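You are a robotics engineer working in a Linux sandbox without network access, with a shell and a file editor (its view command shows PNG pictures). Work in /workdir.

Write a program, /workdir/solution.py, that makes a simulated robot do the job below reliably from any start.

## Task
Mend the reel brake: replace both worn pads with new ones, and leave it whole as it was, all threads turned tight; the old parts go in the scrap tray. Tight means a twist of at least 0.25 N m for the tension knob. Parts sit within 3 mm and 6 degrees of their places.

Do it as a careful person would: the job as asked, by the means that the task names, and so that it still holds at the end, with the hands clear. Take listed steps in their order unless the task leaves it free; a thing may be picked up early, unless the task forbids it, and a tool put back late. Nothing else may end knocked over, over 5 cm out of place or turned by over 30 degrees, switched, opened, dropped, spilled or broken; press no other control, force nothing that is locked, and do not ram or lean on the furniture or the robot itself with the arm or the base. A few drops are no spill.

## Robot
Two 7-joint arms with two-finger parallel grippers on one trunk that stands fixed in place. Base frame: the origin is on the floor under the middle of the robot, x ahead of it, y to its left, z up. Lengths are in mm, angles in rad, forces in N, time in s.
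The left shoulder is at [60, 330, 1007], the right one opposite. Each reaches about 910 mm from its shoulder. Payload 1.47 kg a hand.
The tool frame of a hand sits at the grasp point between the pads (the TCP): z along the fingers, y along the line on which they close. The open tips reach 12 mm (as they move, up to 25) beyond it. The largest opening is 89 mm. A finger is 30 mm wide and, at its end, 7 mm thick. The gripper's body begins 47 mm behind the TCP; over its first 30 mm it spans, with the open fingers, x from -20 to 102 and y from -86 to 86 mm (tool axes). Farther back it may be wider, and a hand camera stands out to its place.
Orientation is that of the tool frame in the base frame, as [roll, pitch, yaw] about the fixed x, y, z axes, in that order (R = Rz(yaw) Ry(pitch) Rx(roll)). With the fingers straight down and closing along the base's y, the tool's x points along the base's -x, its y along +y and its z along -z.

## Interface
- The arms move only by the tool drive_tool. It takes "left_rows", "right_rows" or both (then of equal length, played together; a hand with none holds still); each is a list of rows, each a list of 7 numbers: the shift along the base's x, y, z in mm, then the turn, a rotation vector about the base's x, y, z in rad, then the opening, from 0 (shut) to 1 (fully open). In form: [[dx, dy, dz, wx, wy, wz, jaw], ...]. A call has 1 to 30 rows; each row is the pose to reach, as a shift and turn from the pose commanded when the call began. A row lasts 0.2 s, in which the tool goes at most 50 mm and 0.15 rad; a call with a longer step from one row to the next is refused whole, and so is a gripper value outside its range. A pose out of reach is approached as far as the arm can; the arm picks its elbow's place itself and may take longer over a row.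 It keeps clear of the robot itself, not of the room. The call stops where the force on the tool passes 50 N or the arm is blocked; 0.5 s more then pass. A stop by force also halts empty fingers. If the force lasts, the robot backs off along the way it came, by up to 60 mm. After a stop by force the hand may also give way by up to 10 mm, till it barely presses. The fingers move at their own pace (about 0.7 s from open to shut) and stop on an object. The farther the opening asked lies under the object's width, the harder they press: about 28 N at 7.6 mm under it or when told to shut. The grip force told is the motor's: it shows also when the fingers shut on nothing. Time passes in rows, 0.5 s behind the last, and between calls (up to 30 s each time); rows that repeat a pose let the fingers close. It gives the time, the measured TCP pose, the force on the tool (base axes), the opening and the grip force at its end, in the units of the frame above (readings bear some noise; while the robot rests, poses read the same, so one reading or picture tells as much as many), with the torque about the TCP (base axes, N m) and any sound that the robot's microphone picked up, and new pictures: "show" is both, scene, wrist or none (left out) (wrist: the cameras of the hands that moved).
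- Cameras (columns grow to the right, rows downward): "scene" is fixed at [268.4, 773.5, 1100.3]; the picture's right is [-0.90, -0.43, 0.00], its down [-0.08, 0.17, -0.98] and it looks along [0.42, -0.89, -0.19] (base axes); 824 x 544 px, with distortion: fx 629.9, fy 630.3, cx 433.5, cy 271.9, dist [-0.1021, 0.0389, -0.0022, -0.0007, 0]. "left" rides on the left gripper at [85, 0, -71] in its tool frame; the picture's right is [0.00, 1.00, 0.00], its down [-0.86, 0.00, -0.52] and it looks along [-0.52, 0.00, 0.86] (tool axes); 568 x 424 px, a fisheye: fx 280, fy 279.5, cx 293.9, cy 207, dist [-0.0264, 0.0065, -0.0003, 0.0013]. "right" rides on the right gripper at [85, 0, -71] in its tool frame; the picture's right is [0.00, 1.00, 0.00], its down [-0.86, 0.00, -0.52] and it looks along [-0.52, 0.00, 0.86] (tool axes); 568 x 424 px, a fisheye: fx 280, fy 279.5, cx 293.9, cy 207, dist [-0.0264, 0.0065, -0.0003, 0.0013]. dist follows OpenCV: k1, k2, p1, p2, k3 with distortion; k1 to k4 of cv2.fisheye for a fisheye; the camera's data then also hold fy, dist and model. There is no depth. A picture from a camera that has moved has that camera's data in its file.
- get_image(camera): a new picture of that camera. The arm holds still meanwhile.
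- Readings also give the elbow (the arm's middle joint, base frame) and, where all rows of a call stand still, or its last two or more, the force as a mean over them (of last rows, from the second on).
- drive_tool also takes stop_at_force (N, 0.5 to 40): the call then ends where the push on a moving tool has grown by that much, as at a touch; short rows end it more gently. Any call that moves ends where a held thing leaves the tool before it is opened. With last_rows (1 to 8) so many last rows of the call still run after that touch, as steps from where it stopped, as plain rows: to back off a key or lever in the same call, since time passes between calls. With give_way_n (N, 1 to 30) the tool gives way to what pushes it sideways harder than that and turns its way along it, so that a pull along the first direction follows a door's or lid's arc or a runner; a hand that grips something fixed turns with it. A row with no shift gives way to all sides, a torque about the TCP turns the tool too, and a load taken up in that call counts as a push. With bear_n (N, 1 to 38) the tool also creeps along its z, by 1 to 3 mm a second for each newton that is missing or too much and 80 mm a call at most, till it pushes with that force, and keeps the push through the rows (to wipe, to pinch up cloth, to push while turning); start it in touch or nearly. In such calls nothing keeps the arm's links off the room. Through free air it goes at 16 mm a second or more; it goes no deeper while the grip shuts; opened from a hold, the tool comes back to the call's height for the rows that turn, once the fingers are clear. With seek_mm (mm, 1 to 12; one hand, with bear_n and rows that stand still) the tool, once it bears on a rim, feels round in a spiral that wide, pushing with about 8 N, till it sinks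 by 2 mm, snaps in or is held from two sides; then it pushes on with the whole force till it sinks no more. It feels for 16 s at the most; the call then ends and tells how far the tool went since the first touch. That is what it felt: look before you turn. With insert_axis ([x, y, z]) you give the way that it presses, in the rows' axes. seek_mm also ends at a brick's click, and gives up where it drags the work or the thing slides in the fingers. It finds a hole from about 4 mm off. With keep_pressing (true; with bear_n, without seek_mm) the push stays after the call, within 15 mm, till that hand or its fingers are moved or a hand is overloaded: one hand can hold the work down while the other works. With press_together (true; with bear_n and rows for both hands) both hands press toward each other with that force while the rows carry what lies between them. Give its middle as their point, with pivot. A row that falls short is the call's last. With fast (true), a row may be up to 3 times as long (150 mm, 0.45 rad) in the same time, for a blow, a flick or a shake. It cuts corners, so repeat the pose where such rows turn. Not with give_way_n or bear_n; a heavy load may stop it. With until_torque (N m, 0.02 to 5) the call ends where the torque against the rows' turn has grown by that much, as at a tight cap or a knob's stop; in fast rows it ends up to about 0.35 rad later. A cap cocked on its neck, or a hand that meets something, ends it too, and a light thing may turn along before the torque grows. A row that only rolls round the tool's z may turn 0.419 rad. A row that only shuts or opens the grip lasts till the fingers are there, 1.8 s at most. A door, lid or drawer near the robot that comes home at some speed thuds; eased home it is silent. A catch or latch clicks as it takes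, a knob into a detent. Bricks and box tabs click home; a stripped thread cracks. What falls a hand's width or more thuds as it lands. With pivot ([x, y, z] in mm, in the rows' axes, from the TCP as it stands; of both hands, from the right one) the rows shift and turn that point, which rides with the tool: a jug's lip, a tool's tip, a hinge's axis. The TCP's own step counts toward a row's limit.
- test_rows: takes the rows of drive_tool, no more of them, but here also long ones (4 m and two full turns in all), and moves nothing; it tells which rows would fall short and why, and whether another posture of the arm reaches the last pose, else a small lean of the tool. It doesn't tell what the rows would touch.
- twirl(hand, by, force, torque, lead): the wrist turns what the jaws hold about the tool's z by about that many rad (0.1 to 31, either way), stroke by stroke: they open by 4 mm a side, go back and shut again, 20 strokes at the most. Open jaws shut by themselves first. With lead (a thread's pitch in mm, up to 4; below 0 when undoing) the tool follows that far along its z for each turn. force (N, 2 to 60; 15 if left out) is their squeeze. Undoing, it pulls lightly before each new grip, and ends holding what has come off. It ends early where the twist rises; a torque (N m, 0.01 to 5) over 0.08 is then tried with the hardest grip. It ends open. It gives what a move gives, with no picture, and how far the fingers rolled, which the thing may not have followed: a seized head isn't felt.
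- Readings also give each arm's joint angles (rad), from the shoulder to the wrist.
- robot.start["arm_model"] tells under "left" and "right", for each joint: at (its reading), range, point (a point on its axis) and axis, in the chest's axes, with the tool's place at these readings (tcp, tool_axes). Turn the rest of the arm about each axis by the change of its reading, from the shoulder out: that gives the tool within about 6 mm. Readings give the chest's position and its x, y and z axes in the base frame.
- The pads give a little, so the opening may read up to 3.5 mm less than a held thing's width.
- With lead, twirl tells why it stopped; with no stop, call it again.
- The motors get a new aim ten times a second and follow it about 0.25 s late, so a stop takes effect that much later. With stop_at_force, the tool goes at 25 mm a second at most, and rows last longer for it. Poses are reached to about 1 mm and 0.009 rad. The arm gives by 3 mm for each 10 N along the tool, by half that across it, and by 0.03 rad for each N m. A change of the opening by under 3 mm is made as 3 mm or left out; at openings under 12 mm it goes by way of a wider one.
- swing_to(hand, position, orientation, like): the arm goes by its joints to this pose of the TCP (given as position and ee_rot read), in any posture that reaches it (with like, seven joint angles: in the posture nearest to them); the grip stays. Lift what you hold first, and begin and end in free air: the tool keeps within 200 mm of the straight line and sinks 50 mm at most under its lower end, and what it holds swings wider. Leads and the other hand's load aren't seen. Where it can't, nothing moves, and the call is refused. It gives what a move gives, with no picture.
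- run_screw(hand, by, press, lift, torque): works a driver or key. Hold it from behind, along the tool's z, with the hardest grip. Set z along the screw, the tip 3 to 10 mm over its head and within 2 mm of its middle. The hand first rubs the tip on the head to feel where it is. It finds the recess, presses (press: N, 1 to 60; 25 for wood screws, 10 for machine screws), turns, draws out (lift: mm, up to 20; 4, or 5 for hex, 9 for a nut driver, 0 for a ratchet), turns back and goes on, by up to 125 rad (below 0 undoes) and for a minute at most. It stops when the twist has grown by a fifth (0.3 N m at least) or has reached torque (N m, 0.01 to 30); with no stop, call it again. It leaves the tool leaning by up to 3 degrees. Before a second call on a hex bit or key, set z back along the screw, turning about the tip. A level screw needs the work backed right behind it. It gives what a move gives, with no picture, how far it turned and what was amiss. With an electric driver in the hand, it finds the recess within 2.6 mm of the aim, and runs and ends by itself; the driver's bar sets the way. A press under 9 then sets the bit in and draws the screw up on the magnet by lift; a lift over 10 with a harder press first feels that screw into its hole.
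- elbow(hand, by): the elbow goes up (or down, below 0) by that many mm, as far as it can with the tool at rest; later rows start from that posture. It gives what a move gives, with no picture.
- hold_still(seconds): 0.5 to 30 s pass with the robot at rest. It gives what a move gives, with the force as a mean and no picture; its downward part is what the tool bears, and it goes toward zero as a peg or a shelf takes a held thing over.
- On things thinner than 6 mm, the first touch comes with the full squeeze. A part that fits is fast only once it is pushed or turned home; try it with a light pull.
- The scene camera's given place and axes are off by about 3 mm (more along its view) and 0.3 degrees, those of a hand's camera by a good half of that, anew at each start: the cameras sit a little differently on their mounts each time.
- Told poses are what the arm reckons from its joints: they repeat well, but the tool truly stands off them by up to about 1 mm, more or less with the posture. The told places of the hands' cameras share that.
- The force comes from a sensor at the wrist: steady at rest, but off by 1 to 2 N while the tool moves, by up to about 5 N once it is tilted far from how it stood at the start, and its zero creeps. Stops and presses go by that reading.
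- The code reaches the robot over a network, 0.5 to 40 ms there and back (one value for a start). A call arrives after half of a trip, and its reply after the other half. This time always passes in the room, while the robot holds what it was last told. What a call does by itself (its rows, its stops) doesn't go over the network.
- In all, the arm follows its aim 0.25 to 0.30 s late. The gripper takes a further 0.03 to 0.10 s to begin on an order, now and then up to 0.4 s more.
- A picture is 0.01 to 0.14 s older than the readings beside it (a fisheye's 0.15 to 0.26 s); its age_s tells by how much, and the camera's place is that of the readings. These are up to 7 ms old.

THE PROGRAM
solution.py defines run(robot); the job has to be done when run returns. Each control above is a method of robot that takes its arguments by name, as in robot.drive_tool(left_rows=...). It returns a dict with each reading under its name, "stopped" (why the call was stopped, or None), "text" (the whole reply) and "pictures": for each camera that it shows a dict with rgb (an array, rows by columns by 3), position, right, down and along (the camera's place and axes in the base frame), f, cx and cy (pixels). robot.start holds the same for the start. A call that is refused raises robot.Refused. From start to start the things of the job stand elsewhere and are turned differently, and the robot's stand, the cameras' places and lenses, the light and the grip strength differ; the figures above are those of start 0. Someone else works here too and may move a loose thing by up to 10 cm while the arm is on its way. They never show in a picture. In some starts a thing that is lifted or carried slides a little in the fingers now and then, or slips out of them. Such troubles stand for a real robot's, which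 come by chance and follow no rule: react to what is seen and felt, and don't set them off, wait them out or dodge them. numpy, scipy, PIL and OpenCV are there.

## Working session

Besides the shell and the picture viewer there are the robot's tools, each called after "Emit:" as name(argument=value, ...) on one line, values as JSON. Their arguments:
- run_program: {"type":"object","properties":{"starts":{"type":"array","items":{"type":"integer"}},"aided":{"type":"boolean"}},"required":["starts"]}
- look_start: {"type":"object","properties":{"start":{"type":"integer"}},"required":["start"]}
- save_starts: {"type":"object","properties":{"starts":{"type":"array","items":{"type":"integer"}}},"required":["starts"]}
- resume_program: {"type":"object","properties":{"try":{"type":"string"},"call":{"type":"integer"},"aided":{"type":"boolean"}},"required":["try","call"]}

Start 0 reads:
time: 0.0
left_position: [323.5, 220.1, 1170.2]
left_ee_rot: [3.141, 0.0, 3.142]
left_force: [0.0, 0.0, 0.0]
left_moment: [0.0, 0.0, -0.01]
left_opening: 88.8
left_grip_force: 0.2
left_joint angles: [1.086, -0.651, -0.396, 1.96, -0.243, 1.791, -2.433]
left_elbow: [13.0, 463.1, 1269.1]
right_position: [364.9, -141.1, 1173.1]
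right_ee_rot: [-3.141, 0.0, -3.14]
right_force: [0.0, 0.0, 0.0]
right_moment: [0.0, 0.0, 0.0]
right_opening: 88.8
right_grip_force: 0.1
right_joint angles: [0.89, -0.353, -0.25, 1.785, -0.086, 1.698, -2.499]
right_elbow: [36.0, -379.9, 1299.9]
chest position: [0.0, 0.1, 1006.9]
chest axes: [[1.0, 0.0004, 0.0], [-0.0004, 1.0, 0.0], [0.0, 0.0, 1.0]]
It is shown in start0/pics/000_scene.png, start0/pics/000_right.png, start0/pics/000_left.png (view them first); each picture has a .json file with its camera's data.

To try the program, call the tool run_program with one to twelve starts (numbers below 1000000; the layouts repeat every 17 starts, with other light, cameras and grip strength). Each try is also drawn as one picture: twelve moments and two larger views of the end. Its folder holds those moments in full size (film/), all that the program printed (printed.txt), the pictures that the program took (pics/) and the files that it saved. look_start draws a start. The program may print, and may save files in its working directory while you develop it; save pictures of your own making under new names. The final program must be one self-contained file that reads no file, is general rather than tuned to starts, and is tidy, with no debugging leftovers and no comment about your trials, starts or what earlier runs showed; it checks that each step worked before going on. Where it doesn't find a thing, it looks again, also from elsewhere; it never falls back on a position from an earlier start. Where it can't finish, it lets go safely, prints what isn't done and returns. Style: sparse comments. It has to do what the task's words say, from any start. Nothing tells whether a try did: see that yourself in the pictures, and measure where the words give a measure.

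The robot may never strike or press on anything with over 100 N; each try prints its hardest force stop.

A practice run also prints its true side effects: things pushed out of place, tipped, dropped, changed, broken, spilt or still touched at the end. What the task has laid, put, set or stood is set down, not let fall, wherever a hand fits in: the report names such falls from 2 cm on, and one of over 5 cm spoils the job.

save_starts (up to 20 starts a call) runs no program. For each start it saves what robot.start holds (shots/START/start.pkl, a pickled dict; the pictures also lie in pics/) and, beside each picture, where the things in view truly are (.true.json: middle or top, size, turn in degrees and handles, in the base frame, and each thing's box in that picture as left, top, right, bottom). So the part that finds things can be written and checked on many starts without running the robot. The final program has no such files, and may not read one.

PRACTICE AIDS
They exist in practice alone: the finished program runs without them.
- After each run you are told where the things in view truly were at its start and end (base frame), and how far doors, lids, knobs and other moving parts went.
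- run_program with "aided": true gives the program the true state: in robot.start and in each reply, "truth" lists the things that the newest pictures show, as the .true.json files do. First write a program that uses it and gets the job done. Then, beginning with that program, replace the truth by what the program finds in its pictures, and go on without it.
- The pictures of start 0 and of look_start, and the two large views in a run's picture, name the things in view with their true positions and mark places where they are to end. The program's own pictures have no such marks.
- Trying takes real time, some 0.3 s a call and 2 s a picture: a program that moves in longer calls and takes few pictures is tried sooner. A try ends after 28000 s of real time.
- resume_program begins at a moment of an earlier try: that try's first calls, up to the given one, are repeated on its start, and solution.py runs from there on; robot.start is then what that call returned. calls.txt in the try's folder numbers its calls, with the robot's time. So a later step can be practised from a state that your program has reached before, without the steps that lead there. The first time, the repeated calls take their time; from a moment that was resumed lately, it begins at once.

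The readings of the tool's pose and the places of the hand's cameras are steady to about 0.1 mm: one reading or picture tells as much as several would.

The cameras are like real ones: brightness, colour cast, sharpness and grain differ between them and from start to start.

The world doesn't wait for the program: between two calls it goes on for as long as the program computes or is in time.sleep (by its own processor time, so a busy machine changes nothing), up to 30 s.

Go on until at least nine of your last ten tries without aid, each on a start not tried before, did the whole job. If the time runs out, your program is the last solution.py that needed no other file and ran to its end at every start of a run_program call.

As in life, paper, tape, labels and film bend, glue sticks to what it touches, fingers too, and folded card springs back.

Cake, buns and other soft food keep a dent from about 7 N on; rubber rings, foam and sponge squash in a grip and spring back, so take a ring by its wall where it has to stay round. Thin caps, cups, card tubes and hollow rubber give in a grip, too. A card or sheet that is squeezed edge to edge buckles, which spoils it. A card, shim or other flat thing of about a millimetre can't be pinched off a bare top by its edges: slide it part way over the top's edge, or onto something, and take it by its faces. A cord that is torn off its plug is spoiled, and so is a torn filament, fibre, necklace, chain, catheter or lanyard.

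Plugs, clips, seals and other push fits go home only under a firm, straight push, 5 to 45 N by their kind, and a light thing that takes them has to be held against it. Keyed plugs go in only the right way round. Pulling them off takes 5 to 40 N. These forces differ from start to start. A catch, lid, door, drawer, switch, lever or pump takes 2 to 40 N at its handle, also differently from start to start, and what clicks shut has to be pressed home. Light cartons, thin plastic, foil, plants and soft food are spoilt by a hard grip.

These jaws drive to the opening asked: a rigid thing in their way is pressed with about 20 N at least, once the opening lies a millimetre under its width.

```bash
cd /workdir; ls -laR . | head -50; cat start0/pics/*.json; nproc; free -g; python3 -c "import cv2, scipy, numpy; print(cv2.__version__, scipy.__version__, numpy.__version__)"
```

```text
.:
total 16
drwxr-xr-x  4 agent agent 4096 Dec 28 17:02 .
drwxr-xr-x 22 root  root  4096 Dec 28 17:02 ..
drwxr-xr-x  2 agent agent 4096 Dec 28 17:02 pics
drwxr-xr-x  3 agent agent 4096 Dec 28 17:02 start0

./pics:
total 8
drwxr-xr-x 2 agent agent 4096 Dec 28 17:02 .
drwxr-xr-x 4 agent agent 4096 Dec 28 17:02 ..

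./start0:
total 12
drwxr-xr-x 3 agent agent 4096 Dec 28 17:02 .
drwxr-xr-x 4 agent agent 4096 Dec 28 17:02 ..
drwxr-xr-x 2 agent agent 4096 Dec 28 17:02 pics

./start0/pics:
total 1140
drwxr-xr-x 2 agent agent   4096 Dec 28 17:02 .
drwxr-xr-x 3 agent agent   4096 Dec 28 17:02 ..
-rw-r--r-- 1 agent agent    271 Jan  1  1970 000_left.json
-rw-r--r-- 1 agent agent 301023 Jan  1  1970 000_left.png
-rw-r--r-- 1 agent agent    271 Jan  1  1970 000_right.json
-rw-r--r-- 1 agent agent 346878 Jan  1  1970 000_right.png
-rw-r--r-- 1 agent agent    276 Jan  1  1970 000_scene.json
-rw-r--r-- 1 agent agent 494139 Jan  1  1970 000_scene.png
{"position": [238.8, 219.8, 1240.0], "right": [-0.0004, 1.0, 0.0012], "down": [0.8571, -0.0004, 0.5152], "along": [0.5152, 0.0013, -0.8571], "f": 280.0, "cx": 293.9, "cy": 207.0, "fy": 279.5, "dist": [-0.0264, 0.0065, -0.0003, 0.0013], "model": "fisheye", "age_s": 0.213}{"position": [279.0, -141.2, 1244.4], "right": [-0.0025, 1.0, 0.0011], "down": [0.8565, 0.0015, 0.5163], "along": [0.5163, 0.0022, -0.8565], "f": 280.0, "cx": 293.9, "cy": 207.0, "fy": 279.5, "dist": [-0.0264, 0.0065, -0.0003, 0.0013], "model": "fisheye", "age_s": 0.179}{"position": [268.4, 773.5, 1100.3], "right": [-0.9021, -0.4315, 0.0], "down": [-0.0812, 0.1697, -0.9822], "along": [0.4238, -0.886, -0.1881], "f": 629.9, "cx": 433.5, "cy": 271.9, "fy": 630.3, "dist": [-0.1021, 0.0389, -0.0022, -0.0007, 0], "model": "radial", "age_s": 0.121}2
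               total        used        free      shared  buff/cache   available
Mem:               3           0           3           0           0           3
Swap:              0           0           0
4.12.0 1.16.1 2.3.5
```

View /workdir/start0/pics/000_scene.png

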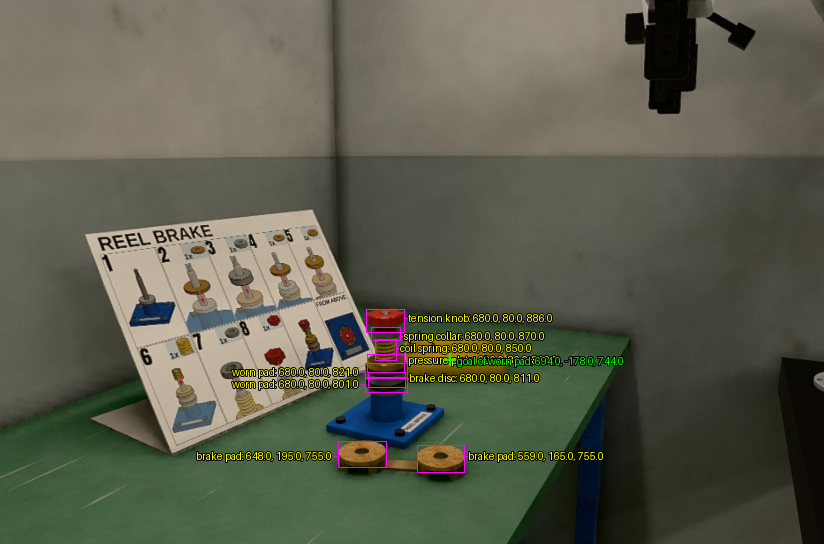

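View /workdir/start0/pics/000_right.png

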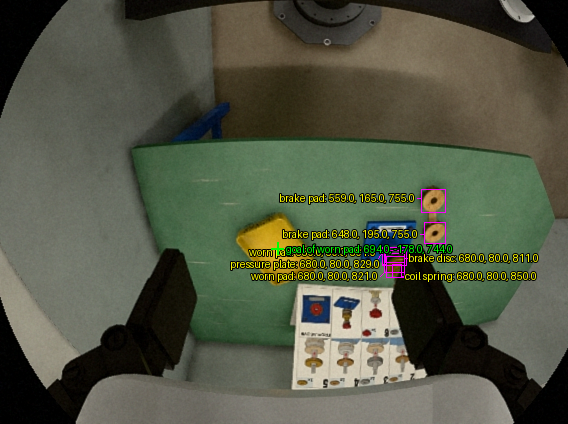

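View /workdir/start0/pics/000_left.png

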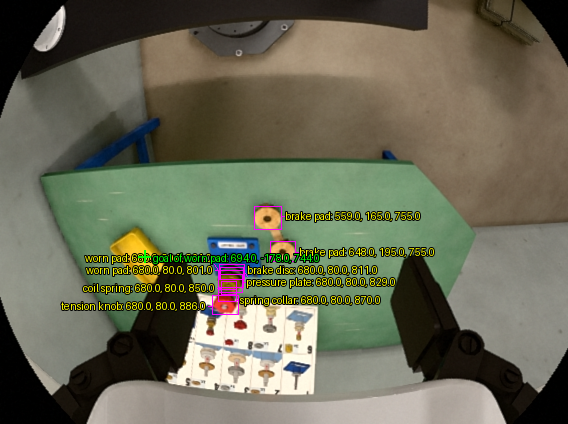

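Emit:
save_starts(starts=[0,1,2,3,4,5,6,7,8,9,10,11,12,13,14,15,16])

```text
shots/0: start.pkl, pics/000_scene.true.json, pics/000_right.true.json, pics/000_left.true.json
shots/1: start.pkl, pics/000_scene.true.json, pics/000_right.true.json, pics/000_left.true.json
shots/2: start.pkl, pics/000_scene.true.json, pics/000_right.true.json, pics/000_left.true.json
shots/3: start.pkl, pics/000_scene.true.json, pics/000_right.true.json, pics/000_left.true.json
shots/4: start.pkl, pics/000_scene.true.json, pics/000_right.true.json, pics/000_left.true.json
shots/5: start.pkl, pics/000_scene.true.json, pics/000_right.true.json, pics/000_left.true.json
shots/6: start.pkl, pics/000_scene.true.json, pics/000_right.true.json, pics/000_left.true.json
shots/7: start.pkl, pics/000_scene.true.json, pics/000_right.true.json, pics/000_left.true.json
shots/8: start.pkl, pics/000_scene.true.json, pics/000_right.true.json, pics/000_left.true.json
shots/9: start.pkl, pics/000_scene.true.json, pics/000_right.true.json, pics/000_left.true.json
shots/10: start.pkl, pics/000_scene.true.json, pics/000_right.true.json, pics/000_left.true.json
shots/11: start.pkl, pics/000_scene.true.json, pics/000_right.true.json, pics/000_left.true.json
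shots/12: start.pkl, pics/000_scene.true.json, pics/000_right.true.json, pics/000_left.true.json
shots/13: start.pkl, pics/000_scene.true.json, pics/000_right.true.json, pics/000_left.true.json
shots/14: start.pkl, pics/000_scene.true.json, pics/000_right.true.json, pics/000_left.true.json
shots/15: start.pkl, pics/000_scene.true.json, pics/000_right.true.json, pics/000_left.true.json
shots/16: start.pkl, pics/000_scene.true.json, pics/000_right.true.json, pics/000_left.true.json
```

```bash
cd /workdir; ls shots/0 shots/0/pics; cat shots/0/pics/000_scene.true.json; echo; cat shots/0/pics/000_left.true.json; echo; python3 -c "
import pickle
d=pickle.load(open('shots/0/start.pkl','rb'))
for k,v in d.items():
    if k=='pictures':
        for c,p in v.items(): print(c,{a:(b if a!='rgb' else b.shape) for a,b in p.items()})
    else: print(k,repr(v))
"
```

```text
shots/0:
pics
start.pkl

shots/0/pics:
000_left.json
000_left.png
000_left.true.json
000_right.json
000_right.png
000_right.true.json
000_scene.json
000_scene.png
000_scene.true.json
{"time_s": 0.0, "things": [{"name": "brake pad", "centre": [559.0, 165.0, 755.0], "size": [56.0, 56.0, 6.0], "yaw": -72.0, "tilt": 0, "foot_top_z": [752.0, 758.0], "box": [417, 445, 464, 472]}, {"name": "brake disc", "centre": [680.0, 80.0, 811.0], "size": [50.0, 50.0, 14.0], "yaw": -90.0, "tilt": 0, "foot_top_z": [804.0, 818.0], "box": [368, 372, 405, 387]}, {"name": "brake pad", "centre": [648.0, 195.0, 755.0], "size": [56.0, 56.0, 6.0], "yaw": -72.0, "tilt": 0, "foot_top_z": [752.0, 758.0], "box": [338, 441, 386, 467]}, {"name": "pressure plate", "centre": [680.0, 80.0, 829.0], "size": [50.0, 50.0, 10.0], "yaw": -90.0, "tilt": 0, "foot_top_z": [824.0, 834.0], "box": [367, 354, 404, 372]}, {"name": "coil spring", "centre": [680.0,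 80.0, 850.0], "size": [28.0, 28.0, 32.0], "yaw": -90.0, "tilt": 0, "foot_top_z": [834.0, 866.0], "box": [375, 339, 396, 360]}, {"name": "spring collar", "centre": [680.0, 80.0, 870.0], "size": [38.0, 38.0, 9.0], "yaw": -90.0, "tilt": 0, "foot_top_z": [866.0, 875.0], "box": [371, 327, 400, 340]}, {"name": "tension knob", "centre": [680.0, 80.0, 886.0], "size": [50.0, 44.0, 22.0], "yaw": -90.0, "tilt": 0, "foot_top_z": [875.0, 897.0], "box": [366, 309, 404, 332]}, {"name": "worn pad", "centre": [680.0, 80.0, 801.0], "size": [56.0, 56.0, 6.0], "yaw": -90.0, "tilt": 0, "foot_top_z": [798.0, 804.0], "box": [365, 378, 407, 392]}, {"name": "worn pad", "centre": [680.0, 80.0, 821.0], "size": [56.0, 56.0, 6.0], "yaw": -90.0, "tilt": 0, "foot_top_z": [818.0, 824.0], "box": [365, 363, 407, 377]}, {"name": "scrap tray", "top": [694.0, -178.0, 744.0], "size": [114.0, 164.0], "yaw": -62.0}]}
{"time_s": 0.0, "things": [{"name": "brake pad", "centre": [559.0, 165.0, 755.0], "size": [56.0, 56.0, 6.0], "yaw": -72.0, "tilt": 0, "foot_top_z": [752.0, 758.0], "box": [254, 206, 281, 229]}, {"name": "brake disc", "centre": [680.0, 80.0, 811.0], "size": [50.0, 50.0, 14.0], "yaw": -90.0, "tilt": 0, "foot_top_z": [804.0, 818.0], "box": [220, 267, 243, 279]}, {"name": "brake pad", "centre": [648.0, 195.0, 755.0], "size": [56.0, 56.0, 6.0], "yaw": -72.0, "tilt": 0, "foot_top_z": [752.0, 758.0], "box": [270, 241, 295, 261]}, {"name": "pressure plate", "centre": [680.0, 80.0, 829.0], "size": [50.0, 50.0, 10.0], "yaw": -90.0, "tilt": 0, "foot_top_z": [824.0, 834.0], "box": [218, 274, 242, 292]}, {"name": "coil spring", "centre": [680.0, 80.0, 850.0], "size": [28.0, 28.0, 32.0], "yaw": -90.0, "tilt": 0, "foot_top_z": [834.0, 866.0], "box": [221, 281, 236, 294]}, {"name": "spring collar", "centre": [680.0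, 80.0, 870.0], "size": [38.0, 38.0, 9.0], "yaw": -90.0, "tilt": 0, "foot_top_z": [866.0, 875.0], "box": [218, 289, 236, 301]}, {"name": "tension knob", "centre": [680.0, 80.0, 886.0], "size": [50.0, 44.0, 22.0], "yaw": -90.0, "tilt": 0, "foot_top_z": [875.0, 897.0], "box": [212, 295, 238, 314]}, {"name": "worn pad", "centre": [680.0, 80.0, 801.0], "size": [56.0, 56.0, 6.0], "yaw": -90.0, "tilt": 0, "foot_top_z": [798.0, 804.0], "box": [219, 264, 244, 279]}, {"name": "worn pad", "centre": [680.0, 80.0, 821.0], "size": [56.0, 56.0, 6.0], "yaw": -90.0, "tilt": 0, "foot_top_z": [818.0, 824.0], "box": [218, 270, 243, 287]}, {"name": "scrap tray", "top": [694.0, -178.0, 744.0], "size": [114.0, 164.0], "yaw": -62.0}]}
stopped None
text 'time: 0.0\nleft_position: [323.5, 220.1, 1170.2]\nleft_ee_rot: [3.141, 0.0, 3.142]\nleft_force: [0.0, 0.0, 0.0]\nleft_moment: [0.0, 0.0, -0.01]\nleft_opening: 88.8\nleft_grip_force: 0.2\nleft_joint angles: [1.086, -0.651, -0.396, 1.96, -0.243, 1.791, -2.433]\nleft_elbow: [13.0, 463.1, 1269.1]\nright_position: [364.9, -141.1, 1173.1]\nright_ee_rot: [-3.141, 0.0, -3.14]\nright_force: [0.0, 0.0, 0.0]\nright_moment: [0.0, 0.0, 0.0]\nright_opening: 88.8\nright_grip_force: 0.1\nright_joint angles: [0.89, -0.353, -0.25, 1.785, -0.086, 1.698, -2.499]\nright_elbow: [36.0, -379.9, 1299.9]\nchest position: [0.0, 0.1, 1006.9]\nchest axes: [[1.0, 0.0004, 0.0], [-0.0004, 1.0, 0.0], [0.0, 0.0, 1.0]]'
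time 0.0
left_position [323.5, 220.1, 1170.2]
left_ee_rot [3.141, 0.0, 3.142]
left_force [0.0, 0.0, 0.0]
left_moment [0.0, 0.0, -0.01]
left_opening 88.8
left_grip_force 0.2
left_joint angles [1.086, -0.651, -0.396, 1.96, -0.243, 1.791, -2.433]
left_elbow [13.0, 463.1, 1269.1]
right_position [364.9, -141.1, 1173.1]
right_ee_rot [-3.141, 0.0, -3.14]
right_force [0.0, 0.0, 0.0]
right_moment [0.0, 0.0, 0.0]
right_opening 88.8
right_grip_force 0.1
right_joint angles [0.89, -0.353, -0.25, 1.785, -0.086, 1.698, -2.499]
right_elbow [36.0, -379.9, 1299.9]
chest position [0.0, 0.1, 1006.9]
chest axes [[1.0, 0.0004, 0.0], [-0.0004, 1.0, 0.0], [0.0, 0.0, 1.0]]
scene {'position': array([ 268.4,  773.5, 1100.3]), 'right': array([-0.9021, -0.4315,  0.    ]), 'down': array([-0.0812,  0.1697, -0.9822]), 'along': array([ 0.4238, -0.886 , -0.1881]), 'f': 629.9, 'cx': 433.5, 'cy': 271.9, 'fy': 630.3, 'dist': array([-0.1021,  0.0389, -0.0022, -0.0007,  0.    ]), 'model': 'radial', 'age_s': 0.121, 'rgb': (544, 824, 3)}
right {'position': array([ 279. , -141.2, 1244.4]), 'right': array([-0.0025,  1.    ,  0.0011]), 'down': array([0.8565, 0.0015, 0.5163]), 'along': array([ 0.5163,  0.0022, -0.8565]), 'f': 280.0, 'cx': 293.9, 'cy': 207.0, 'fy': 279.5, 'dist': array([-0.0264,  0.0065, -0.0003,  0.0013]), 'model': 'fisheye', 'age_s': 0.179, 'rgb': (424, 568, 3)}
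left {'position': array([ 238.8,  219.8, 1240. ]), 'right': array([-4.0e-04,  1.0e+00,  1.2e-03]), 'down': array([ 8.571e-01, -4.000e-04,  5.152e-01]), 'along': array([ 0.5152,  0.0013, -0.8571]), 'f': 280.0, 'cx': 293.9, 'cy': 207.0, 'fy': 279.5, 'dist': array([-0.0264,  0.0065, -0.0003,  0.0013]), 'model': 'fisheye', 'age_s': 0.213, 'rgb': (424, 568, 3)}
arm_model {'left': {'at': [1.08472, -0.65171, -0.39636, 1.95931, -0.2426, 1.79001, -2.43212], 'range': [[-3.05433, 3.05433], [-2.02458, 2.05949], [-3.05433, 3.05433], [-0.05236, 3.15905], [-3.05433, 3.05433], [-1.65806, 3.10669], [-3.05433, 3.05433]], 'point': [[60.0, 330.0, 0.0], [60.0, 330.0, 0.0], [-23.0, 487.1, 232.9], [12.9, 462.6, 262.3], [266.2, 269.3, 410.0], [266.2, 269.3, 410.0], [323.8, 219.9, 312.9]], 'axis': [[0.0, 0.0, -1.0], [0.8842, 0.4671, 0.0], [0.2833, -0.5363, -0.795], [0.6723, 0.7023, -0.2342], [-0.7403, 0.6364, -0.2167], [0.6518, 0.7584, 0.0004], [0.0004, -0.0008, 1.0]], 'slides': [False, False, False, False, False, False, False], 'tcp': [323.7, 220.0, 163.1], 'tool_axes': [[-1.0, 0.0005, 0.0004], [0.0005, 1.0, 0.0008], [-0.0004, 0.0008, -1.0]]}, 'right': {'at': [0.88994, -0.35343, -0.24941, 1.7853, -0.08587, 1.69821, -2.49879], 'range': [[-3.05433, 3.05433], [-2.02458, 2.05949], [-3.05433, 3.05433], [-0.05236, 3.15905], [-3.05433, 3.05433], [-1.65806, 3.10669], [-3.05433, 3.05433]], 'point': [[60.0, -330.0, 0.0], [60.0, -330.0, 0.0], [-3.8, -408.8, 274.9], [36.3, -379.9, 292.5], [304.0, -187.1, 412.9], [304.0, -187.1, 412.9], [364.8, -141.3, 316.0]], 'axis': [[0.0, 0.0, 1.0], [-0.7771, 0.6294, 0.0], [-0.2178, -0.2689, 0.9382], [-0.6073, 0.7899, 0.0854], [0.7929, 0.5958, 0.128], [-0.6007, 0.7994, 0.0003], [0.0005, 0.0008, -1.0]], 'slides': [False, False, False, False, False, False, False], 'tcp':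 [364.9, -141.2, 166.2], 'tool_axes': [[-1.0, -0.0016, -0.0005], [-0.0016, 1.0, 0.0008], [0.0005, 0.0008, -1.0]]}}
```

```bash
cd /workdir; python3 -c "
import json,pickle
for s in range(17):
    th={}
    al=[]
    for c in ['scene','left','right']:
        t=json.load(open(f'shots/{s}/pics/000_{c}.true.json'))['things']
        for x in t:
            k=(x['name'],tuple(x.get('centre',x.get('top'))))
            th[k]=x
    d=pickle.load(open(f'shots/{s}/start.pkl','rb'))
    print('---',s,d['left_position'],d['right_position'],d['chest position'],d['pictures']['scene']['position'])
    for k in sorted(th,key=lambda k:k[1][2]): print('   ',k,th[k]['size'],th[k]['yaw'])
"
python3 -c "
from PIL import Image
for c,w,h in [('scene',618,408),('left',568,424),('right',568,424)]:
  for g in range(2):
    im=Image.new('RGB',(w*3,h*3))
    for i in range(9):
        s=g*9+i
        if s>16: break
        im.paste(Image.open(f'/workdir/shots/{s}/pics/000_{c}.png').resize((w,h)),((i%3)*w,(i//3)*h))
    im.save(f'/workdir/pics/m_{c}_{g}.png')
"
```

```text
--- 0 [323.5, 220.1, 1170.2] [364.9, -141.1, 1173.1] [0.0, 0.1, 1006.9] [ 268.4  773.5 1100.3]
    ('scrap tray', (694.0, -178.0, 744.0)) [114.0, 164.0] -62.0
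    ('brake pad', (559.0, 165.0, 755.0)) [56.0, 56.0, 6.0] -72.0
    ('brake pad', (648.0, 195.0, 755.0)) [56.0, 56.0, 6.0] -72.0
    ('worn pad', (680.0, 80.0, 801.0)) [56.0, 56.0, 6.0] -90.0
    ('brake disc', (680.0, 80.0, 811.0)) [50.0, 50.0, 14.0] -90.0
    ('worn pad', (680.0, 80.0, 821.0)) [56.0, 56.0, 6.0] -90.0
    ('pressure plate', (680.0, 80.0, 829.0)) [50.0, 50.0, 10.0] -90.0
    ('coil spring', (680.0, 80.0, 850.0)) [28.0, 28.0, 32.0] -90.0
    ('spring collar', (680.0, 80.0, 870.0)) [38.0, 38.0, 9.0] -90.0
    ('tension knob', (680.0, 80.0, 886.0)) [50.0, 44.0, 22.0] -90.0
--- 1 [360.0, 154.2, 1147.4] [369.3, -128.5, 1171.8] [-0.1, 0.1, 1007.1] [ 276.6  693.4 1401.8]
    ('scrap tray', (519.0, -201.0, 744.0)) [114.0, 164.0] -63.0
    ('brake pad', (506.0, 250.0, 755.0)) [56.0, 56.0, 6.0] -118.0
    ('brake pad', (588.0, 205.0, 755.0)) [56.0, 56.0, 6.0] -118.0
    ('worn pad', (630.0, 30.0, 801.0)) [56.0, 56.0, 6.0] -90.0
    ('brake disc', (630.0, 30.0, 811.0)) [50.0, 50.0, 14.0] -90.0
    ('worn pad', (630.0, 30.0, 821.0)) [56.0, 56.0, 6.0] -90.0
    ('pressure plate', (630.0, 30.0, 829.0)) [50.0, 50.0, 10.0] -90.0
    ('coil spring', (630.0, 30.0, 850.0)) [28.0, 28.0, 32.0] -90.0
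    ('spring collar', (630.0, 30.0, 870.0)) [38.0, 38.0, 9.0] -90.0
    ('tension knob', (630.0, 30.0, 886.0)) [50.0, 44.0, 22.0] -90.0
--- 2 [335.8, 201.1, 1137.8] [382.3, -85.9, 1099.9] [0.1, 0.0, 1007.1] [ 332.7  949.9 1716. ]
    ('scrap tray', (667.0, -252.0, 744.0)) [114.0, 164.0] -100.0
    ('brake pad', (519.0, 210.0, 755.0)) [56.0, 56.0, 6.0] -70.0
    ('brake pad', (607.0, 242.0, 755.0)) [56.0, 56.0, 6.0] -70.0
    ('worn pad', (580.0, 30.0, 801.0)) [56.0, 56.0, 6.0] -90.0
    ('brake disc', (580.0, 30.0, 811.0)) [50.0, 50.0, 14.0] -90.0
    ('worn pad', (580.0, 30.0, 821.0)) [56.0, 56.0, 6.0] -90.0
    ('pressure plate', (580.0, 30.0, 829.0)) [50.0, 50.0, 10.0] -90.0
    ('coil spring', (580.0, 30.0, 850.0)) [28.0, 28.0, 32.0] -90.0
    ('spring collar', (580.0, 30.0, 870.0)) [38.0, 38.0, 9.0] -90.0
    ('tension knob', (580.0, 30.0, 886.0)) [50.0, 44.0, 22.0] -90.0
--- 3 [405.9, 222.9, 1101.4] [378.0, -101.6, 1182.4] [-0.2, 0.0, 1007.1] [ 313.   749.4 1825.8]
    ('scrap tray', (534.0, -250.0, 744.0)) [114.0, 164.0] -75.0
    ('pad rest', (608.0, 185.0, 746.0)) [40.0, 150.0, 12.0] -106.0
    ('brake pad', (563.0, 198.0, 755.0)) [56.0, 56.0, 6.0] -106.0
    ('brake pad', (654.0, 172.0, 755.0)) [56.0, 56.0, 6.0] -106.0
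    ('worn pad', (630.0, 30.0, 801.0)) [56.0, 56.0, 6.0] -90.0
    ('brake disc', (630.0, 30.0, 811.0)) [50.0, 50.0, 14.0] -90.0
    ('worn pad', (630.0, 30.0, 821.0)) [56.0, 56.0, 6.0] -90.0
    ('pressure plate', (630.0, 30.0, 829.0)) [50.0, 50.0, 10.0] -90.0
    ('coil spring', (630.0, 30.0, 850.0)) [28.0, 28.0, 32.0] -90.0
    ('spring collar', (630.0, 30.0, 870.0)) [38.0, 38.0, 9.0] -90.0
    ('tension knob', (630.0, 30.0, 886.0)) [50.0, 44.0, 22.0] -90.0
--- 4 [354.8, 165.7, 1105.9] [356.4, -161.5, 1134.0] [-0.0, -0.0, 1007.0] [ -83.2 1371.7 1444.9]
    ('scrap tray', (588.0, -303.0, 744.0)) [114.0, 164.0] -81.0
    ('pad rest', (492.0, 154.0, 746.0)) [40.0, 150.0, 12.0] -102.0
    ('brake pad', (446.0, 164.0, 755.0)) [56.0, 56.0, 6.0] -102.0
    ('brake pad', (538.0, 144.0, 755.0)) [56.0, 56.0, 6.0] -102.0
    ('worn pad', (530.0, 30.0, 801.0)) [56.0, 56.0, 6.0] -90.0
    ('brake disc', (530.0, 30.0, 811.0)) [50.0, 50.0, 14.0] -90.0
    ('worn pad', (530.0, 30.0, 821.0)) [56.0, 56.0, 6.0] -90.0
    ('pressure plate', (530.0, 30.0, 829.0)) [50.0, 50.0, 10.0] -90.0
    ('coil spring', (530.0, 30.0, 850.0)) [28.0, 28.0, 32.0] -90.0
    ('spring collar', (530.0, 30.0, 870.0)) [38.0, 38.0, 9.0] -90.0
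    ('tension knob', (530.0, 30.0, 886.0)) [50.0, 44.0, 22.0] -90.0
--- 5 [335.6, 200.6, 1147.7] [368.6, -131.1, 1153.2] [-0.1, 0.2, 1007.1] [  29.4  600.6 1215.5]
    ('scrap tray', (607.0, -221.0, 744.0)) [114.0, 164.0] -109.0
    ('brake pad', (532.0, 169.0, 755.0)) [56.0, 56.0, 6.0] -58.0
    ('brake pad', (612.0, 219.0, 755.0)) [56.0, 56.0, 6.0] -58.0
    ('worn pad', (630.0, 80.0, 801.0)) [56.0, 56.0, 6.0] -90.0
    ('brake disc', (630.0, 80.0, 811.0)) [50.0, 50.0, 14.0] -90.0
    ('worn pad', (630.0, 80.0, 821.0)) [56.0, 56.0, 6.0] -90.0
    ('pressure plate', (630.0, 80.0, 829.0)) [50.0, 50.0, 10.0] -90.0
    ('coil spring', (630.0, 80.0, 850.0)) [28.0, 28.0, 32.0] -90.0
    ('spring collar', (630.0, 80.0, 870.0)) [38.0, 38.0, 9.0] -90.0
    ('tension knob', (630.0, 80.0, 886.0)) [50.0, 44.0, 22.0] -90.0
--- 6 [363.9, 144.6, 1108.4] [372.2, -123.7, 1141.1] [0.2, -0.1, 1007.0] [ 442.1  521.6 1580.8]
    ('scrap tray', (508.0, -333.0, 744.0)) [114.0, 164.0] -97.0
    ('brake pad', (595.0, 158.0, 755.0)) [56.0, 56.0, 6.0] -80.0
    ('brake pad', (688.0, 175.0, 755.0)) [56.0, 56.0, 6.0] -80.0
    ('worn pad', (630.0, -20.0, 801.0)) [56.0, 56.0, 6.0] -90.0
    ('brake disc', (630.0, -20.0, 811.0)) [50.0, 50.0, 14.0] -90.0
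    ('worn pad', (630.0, -20.0, 821.0)) [56.0, 56.0, 6.0] -90.0
    ('pressure plate', (630.0, -20.0, 829.0)) [50.0, 50.0, 10.0] -90.0
    ('coil spring', (630.0, -20.0, 850.0)) [28.0, 28.0, 32.0] -90.0
    ('spring collar', (630.0, -20.0, 870.0)) [38.0, 38.0, 9.0] -90.0
    ('tension knob', (630.0, -20.0, 886.0)) [50.0, 44.0, 22.0] -90.0
--- 7 [364.7, 142.8, 1129.9] [373.8, -117.6, 1090.9] [0.0, -0.0, 1007.1] [-118.2  870.3 1360.6]
    ('scrap tray', (462.0, -226.0, 744.0)) [114.0, 164.0] -91.0
    ('brake pad', (569.0, 146.0, 755.0)) [56.0, 56.0, 6.0] -89.0
    ('brake pad', (663.0, 147.0, 755.0)) [56.0, 56.0, 6.0] -89.0
    ('scrap tray', (462.0, -226.0, 755.0)) [120.0, 170.0, 30.0] -91.0
    ('worn pad', (580.0, 30.0, 801.0)) [56.0, 56.0, 6.0] -90.0
    ('brake disc', (580.0, 30.0, 811.0)) [50.0, 50.0, 14.0] -90.0
    ('worn pad', (580.0, 30.0, 821.0)) [56.0, 56.0, 6.0] -90.0
    ('pressure plate', (580.0, 30.0, 829.0)) [50.0, 50.0, 10.0] -90.0
    ('coil spring', (580.0, 30.0, 850.0)) [28.0, 28.0, 32.0] -90.0
    ('spring collar', (580.0, 30.0, 870.0)) [38.0, 38.0, 9.0] -90.0
    ('tension knob', (580.0, 30.0, 886.0)) [50.0, 44.0, 22.0] -90.0
--- 8 [340.3, 313.4, 1150.0] [527.0, -76.8, 1114.4] [-0.1, -0.3, 1006.8] [ -91.8 1263.  1883.8]
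    ('scrap tray', (418.0, -96.0, 744.0)) [114.0, 164.0] -124.0
    ('pad rest', (403.0, 281.0, 746.0)) [40.0, 150.0, 12.0] -63.0
    ('brake pad', (362.0, 260.0, 755.0)) [56.0, 56.0, 6.0] -63.0
    ('brake pad', (445.0, 303.0, 755.0)) [56.0, 56.0, 6.0] -63.0
    ('scrap tray', (418.0, -96.0, 755.0)) [120.0, 170.0, 30.0] -124.0
    ('worn pad', (530.0, 80.0, 801.0)) [56.0, 56.0, 6.0] -90.0
    ('brake disc', (530.0, 80.0, 811.0)) [50.0, 50.0, 14.0] -90.0
    ('worn pad', (530.0, 80.0, 821.0)) [56.0, 56.0, 6.0] -90.0
    ('pressure plate', (530.0, 80.0, 829.0)) [50.0, 50.0, 10.0] -90.0
    ('coil spring', (530.0, 80.0, 850.0)) [28.0, 28.0, 32.0] -90.0
    ('spring collar', (530.0, 80.0, 870.0)) [38.0, 38.0, 9.0] -90.0
    ('reel brake leaflet', (803.0, 57.0, 873.0)) [420.0, 193.0, 265.0] -93.0
    ('tension knob', (530.0, 80.0, 886.0)) [50.0, 44.0, 22.0] -90.0
--- 9 [398.6, 235.1, 1107.3] [371.9, -122.6, 1095.1] [-0.0, 0.2, 1007.1] [ -32.8  380.4 1413.6]
    ('scrap tray', (526.0, -231.0, 744.0)) [114.0, 164.0] -126.0
    ('pad rest', (558.0, 212.0, 746.0)) [40.0, 150.0, 12.0] -115.0
    ('brake pad', (515.0, 232.0, 755.0)) [56.0, 56.0, 6.0] -115.0
    ('brake pad', (600.0, 193.0, 755.0)) [56.0, 56.0, 6.0] -115.0
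    ('scrap tray', (526.0, -231.0, 755.0)) [120.0, 170.0, 30.0] -126.0
    ('worn pad', (580.0, -20.0, 801.0)) [56.0, 56.0, 6.0] -90.0
    ('brake disc', (580.0, -20.0, 811.0)) [50.0, 50.0, 14.0] -90.0
    ('worn pad', (580.0, -20.0, 821.0)) [56.0, 56.0, 6.0] -90.0
    ('pressure plate', (580.0, -20.0, 829.0)) [50.0, 50.0, 10.0] -90.0
    ('coil spring', (580.0, -20.0, 850.0)) [28.0, 28.0, 32.0] -90.0
    ('spring collar', (580.0, -20.0, 870.0)) [38.0, 38.0, 9.0] -90.0
    ('tension knob', (580.0, -20.0, 886.0)) [50.0, 44.0, 22.0] -90.0
--- 10 [354.7, 166.1, 1126.9] [372.3, -120.9, 1186.3] [0.1, 0.1, 1007.1] [ 155.   643.4 1166.5]
    ('scrap tray', (514.0, -214.0, 744.0)) [114.0, 164.0] -65.0
    ('brake pad', (560.0, 132.0, 755.0)) [56.0, 56.0, 6.0] -87.0
    ('brake pad', (654.0, 138.0, 755.0)) [56.0, 56.0, 6.0] -87.0
    ('worn pad', (630.0, 30.0, 801.0)) [56.0, 56.0, 6.0] -90.0
    ('brake disc', (630.0, 30.0, 811.0)) [50.0, 50.0, 14.0] -90.0
    ('worn pad', (630.0, 30.0, 821.0)) [56.0, 56.0, 6.0] -90.0
    ('pressure plate', (630.0, 30.0, 829.0)) [50.0, 50.0, 10.0] -90.0
    ('coil spring', (630.0, 30.0, 850.0)) [28.0, 28.0, 32.0] -90.0
    ('spring collar', (630.0, 30.0, 870.0)) [38.0, 38.0, 9.0] -90.0
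    ('tension knob', (630.0, 30.0, 886.0)) [50.0, 44.0, 22.0] -90.0
--- 11 [335.9, 202.1, 1187.8] [369.0, -130.7, 1157.3] [-0.2, -0.1, 1007.1] [ -64.  1192.1 1969.4]
    ('scrap tray', (582.0, -230.0, 744.0)) [114.0, 164.0] -85.0
    ('brake pad', (463.0, 249.0, 755.0)) [56.0, 56.0, 6.0] -77.0
    ('brake pad', (555.0, 269.0, 755.0)) [56.0, 56.0, 6.0] -77.0
    ('worn pad', (580.0, 30.0, 801.0)) [56.0, 56.0, 6.0] -90.0
    ('brake disc', (580.0, 30.0, 811.0)) [50.0, 50.0, 14.0] -90.0
    ('worn pad', (580.0, 30.0, 821.0)) [56.0, 56.0, 6.0] -90.0
    ('pressure plate', (580.0, 30.0, 829.0)) [50.0, 50.0, 10.0] -90.0
    ('coil spring', (580.0, 30.0, 850.0)) [28.0, 28.0, 32.0] -90.0
    ('spring collar', (580.0, 30.0, 870.0)) [38.0, 38.0, 9.0] -90.0
    ('tension knob', (580.0, 30.0, 886.0)) [50.0, 44.0, 22.0] -90.0
--- 12 [416.4, 201.1, 1081.5] [373.5, -118.0, 1158.7] [-0.0, -0.1, 1007.1] [-116.2  606.9 1266.4]
    ('scrap tray', (651.0, -262.0, 744.0)) [114.0, 164.0] -86.0
    ('pad rest', (509.0, 267.0, 746.0)) [40.0, 150.0, 12.0] -73.0
    ('brake pad', (464.0, 253.0, 755.0)) [56.0, 56.0, 6.0] -73.0
    ('brake pad', (554.0, 281.0, 755.0)) [56.0, 56.0, 6.0] -73.0
    ('worn pad', (630.0, 80.0, 801.0)) [56.0, 56.0, 6.0] -90.0
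    ('brake disc', (630.0, 80.0, 811.0)) [50.0, 50.0, 14.0] -90.0
    ('worn pad', (630.0, 80.0, 821.0)) [56.0, 56.0, 6.0] -90.0
    ('pressure plate', (630.0, 80.0, 829.0)) [50.0, 50.0, 10.0] -90.0
    ('coil spring', (630.0, 80.0, 850.0)) [28.0, 28.0, 32.0] -90.0
    ('spring collar', (630.0, 80.0, 870.0)) [38.0, 38.0, 9.0] -90.0
    ('tension knob', (630.0, 80.0, 886.0)) [50.0, 44.0, 22.0] -90.0
--- 13 [345.4, 184.9, 1177.1] [374.1, -116.1, 1134.3] [0.1, 0.1, 1006.8] [ 211.6  888.6 1648.3]
    ('scrap tray', (601.0, -360.0, 744.0)) [114.0, 164.0] -65.0
    ('brake pad', (636.0, 195.0, 755.0)) [56.0, 56.0, 6.0] -63.0
    ('brake pad', (719.0, 238.0, 755.0)) [56.0, 56.0, 6.0] -63.0
    ('worn pad', (680.0, -20.0, 801.0)) [56.0, 56.0, 6.0] -90.0
    ('brake disc', (680.0, -20.0, 811.0)) [50.0, 50.0, 14.0] -90.0
    ('worn pad', (680.0, -20.0, 821.0)) [56.0, 56.0, 6.0] -90.0
    ('pressure plate', (680.0, -20.0, 829.0)) [50.0, 50.0, 10.0] -90.0
    ('coil spring', (680.0, -20.0, 850.0)) [28.0, 28.0, 32.0] -90.0
    ('spring collar', (680.0, -20.0, 870.0)) [38.0, 38.0, 9.0] -90.0
    ('tension knob', (680.0, -20.0, 886.0)) [50.0, 44.0, 22.0] -90.0
--- 14 [364.6, 285.2, 1139.0] [385.6, -68.7, 1082.5] [0.1, -0.1, 1007.2] [ -50.  1264.8 1973.5]
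    ('scrap tray', (612.0, -185.0, 744.0)) [114.0, 164.0] -114.0
    ('pad rest', (490.0, 237.0, 746.0)) [40.0, 150.0, 12.0] -88.0
    ('brake pad', (443.0, 236.0, 755.0)) [56.0, 56.0, 6.0] -88.0
    ('brake pad', (537.0, 239.0, 755.0)) [56.0, 56.0, 6.0] -88.0
    ('scrap tray', (612.0, -185.0, 755.0)) [120.0, 170.0, 30.0] -114.0
    ('worn pad', (530.0, 80.0, 801.0)) [56.0, 56.0, 6.0] -90.0
    ('brake disc', (530.0, 80.0, 811.0)) [50.0, 50.0, 14.0] -90.0
    ('worn pad', (530.0, 80.0, 821.0)) [56.0, 56.0, 6.0] -90.0
    ('pressure plate', (530.0, 80.0, 829.0)) [50.0, 50.0, 10.0] -90.0
    ('coil spring', (530.0, 80.0, 850.0)) [28.0, 28.0, 32.0] -90.0
    ('spring collar', (530.0, 80.0, 870.0)) [38.0, 38.0, 9.0] -90.0
    ('tension knob', (530.0, 80.0, 886.0)) [50.0, 44.0, 22.0] -90.0
--- 15 [355.5, 164.2, 1108.1] [379.9, -94.7, 1175.0] [-0.0, 0.1, 1007.1] [ 237.6  728.3 1094.1]
    ('scrap tray', (555.0, -203.0, 744.0)) [114.0, 164.0] -127.0
    ('pad rest', (611.0, 210.0, 746.0)) [40.0, 150.0, 12.0] -93.0
    ('brake pad', (564.0, 212.0, 755.0)) [56.0, 56.0, 6.0] -93.0
    ('brake pad', (658.0, 208.0, 755.0)) [56.0, 56.0, 6.0] -93.0
    ('worn pad', (580.0, 80.0, 801.0)) [56.0, 56.0, 6.0] -90.0
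    ('brake disc', (580.0, 80.0, 811.0)) [50.0, 50.0, 14.0] -90.0
    ('worn pad', (580.0, 80.0, 821.0)) [56.0, 56.0, 6.0] -90.0
    ('pressure plate', (580.0, 80.0, 829.0)) [50.0, 50.0, 10.0] -90.0
    ('coil spring', (580.0, 80.0, 850.0)) [28.0, 28.0, 32.0] -90.0
    ('spring collar', (580.0, 80.0, 870.0)) [38.0, 38.0, 9.0] -90.0
    ('tension knob', (580.0, 80.0, 886.0)) [50.0, 44.0, 22.0] -90.0
--- 16 [393.9, 242.7, 1089.7] [379.2, -95.5, 1135.4] [0.1, 0.0, 1006.9] [-116.6  629.1 1133.4]
    ('scrap tray', (580.0, -255.0, 744.0)) [114.0, 164.0] -85.0
    ('pad rest', (469.0, 249.0, 746.0)) [40.0, 150.0, 12.0] -66.0
    ('brake pad', (427.0, 229.0, 755.0)) [56.0, 56.0, 6.0] -66.0
    ('brake pad', (512.0, 268.0, 755.0)) [56.0, 56.0, 6.0] -66.0
    ('worn pad', (580.0, 80.0, 801.0)) [56.0, 56.0, 6.0] -90.0
    ('brake disc', (580.0, 80.0, 811.0)) [50.0, 50.0, 14.0] -90.0
    ('worn pad', (580.0, 80.0, 821.0)) [56.0, 56.0, 6.0] -90.0
    ('pressure plate', (580.0, 80.0, 829.0)) [50.0, 50.0, 10.0] -90.0
    ('coil spring', (580.0, 80.0, 850.0)) [28.0, 28.0, 32.0] -90.0
    ('spring collar', (580.0, 80.0, 870.0)) [38.0, 38.0, 9.0] -90.0
    ('tension knob', (580.0, 80.0, 886.0)) [50.0, 44.0, 22.0] -90.0
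```

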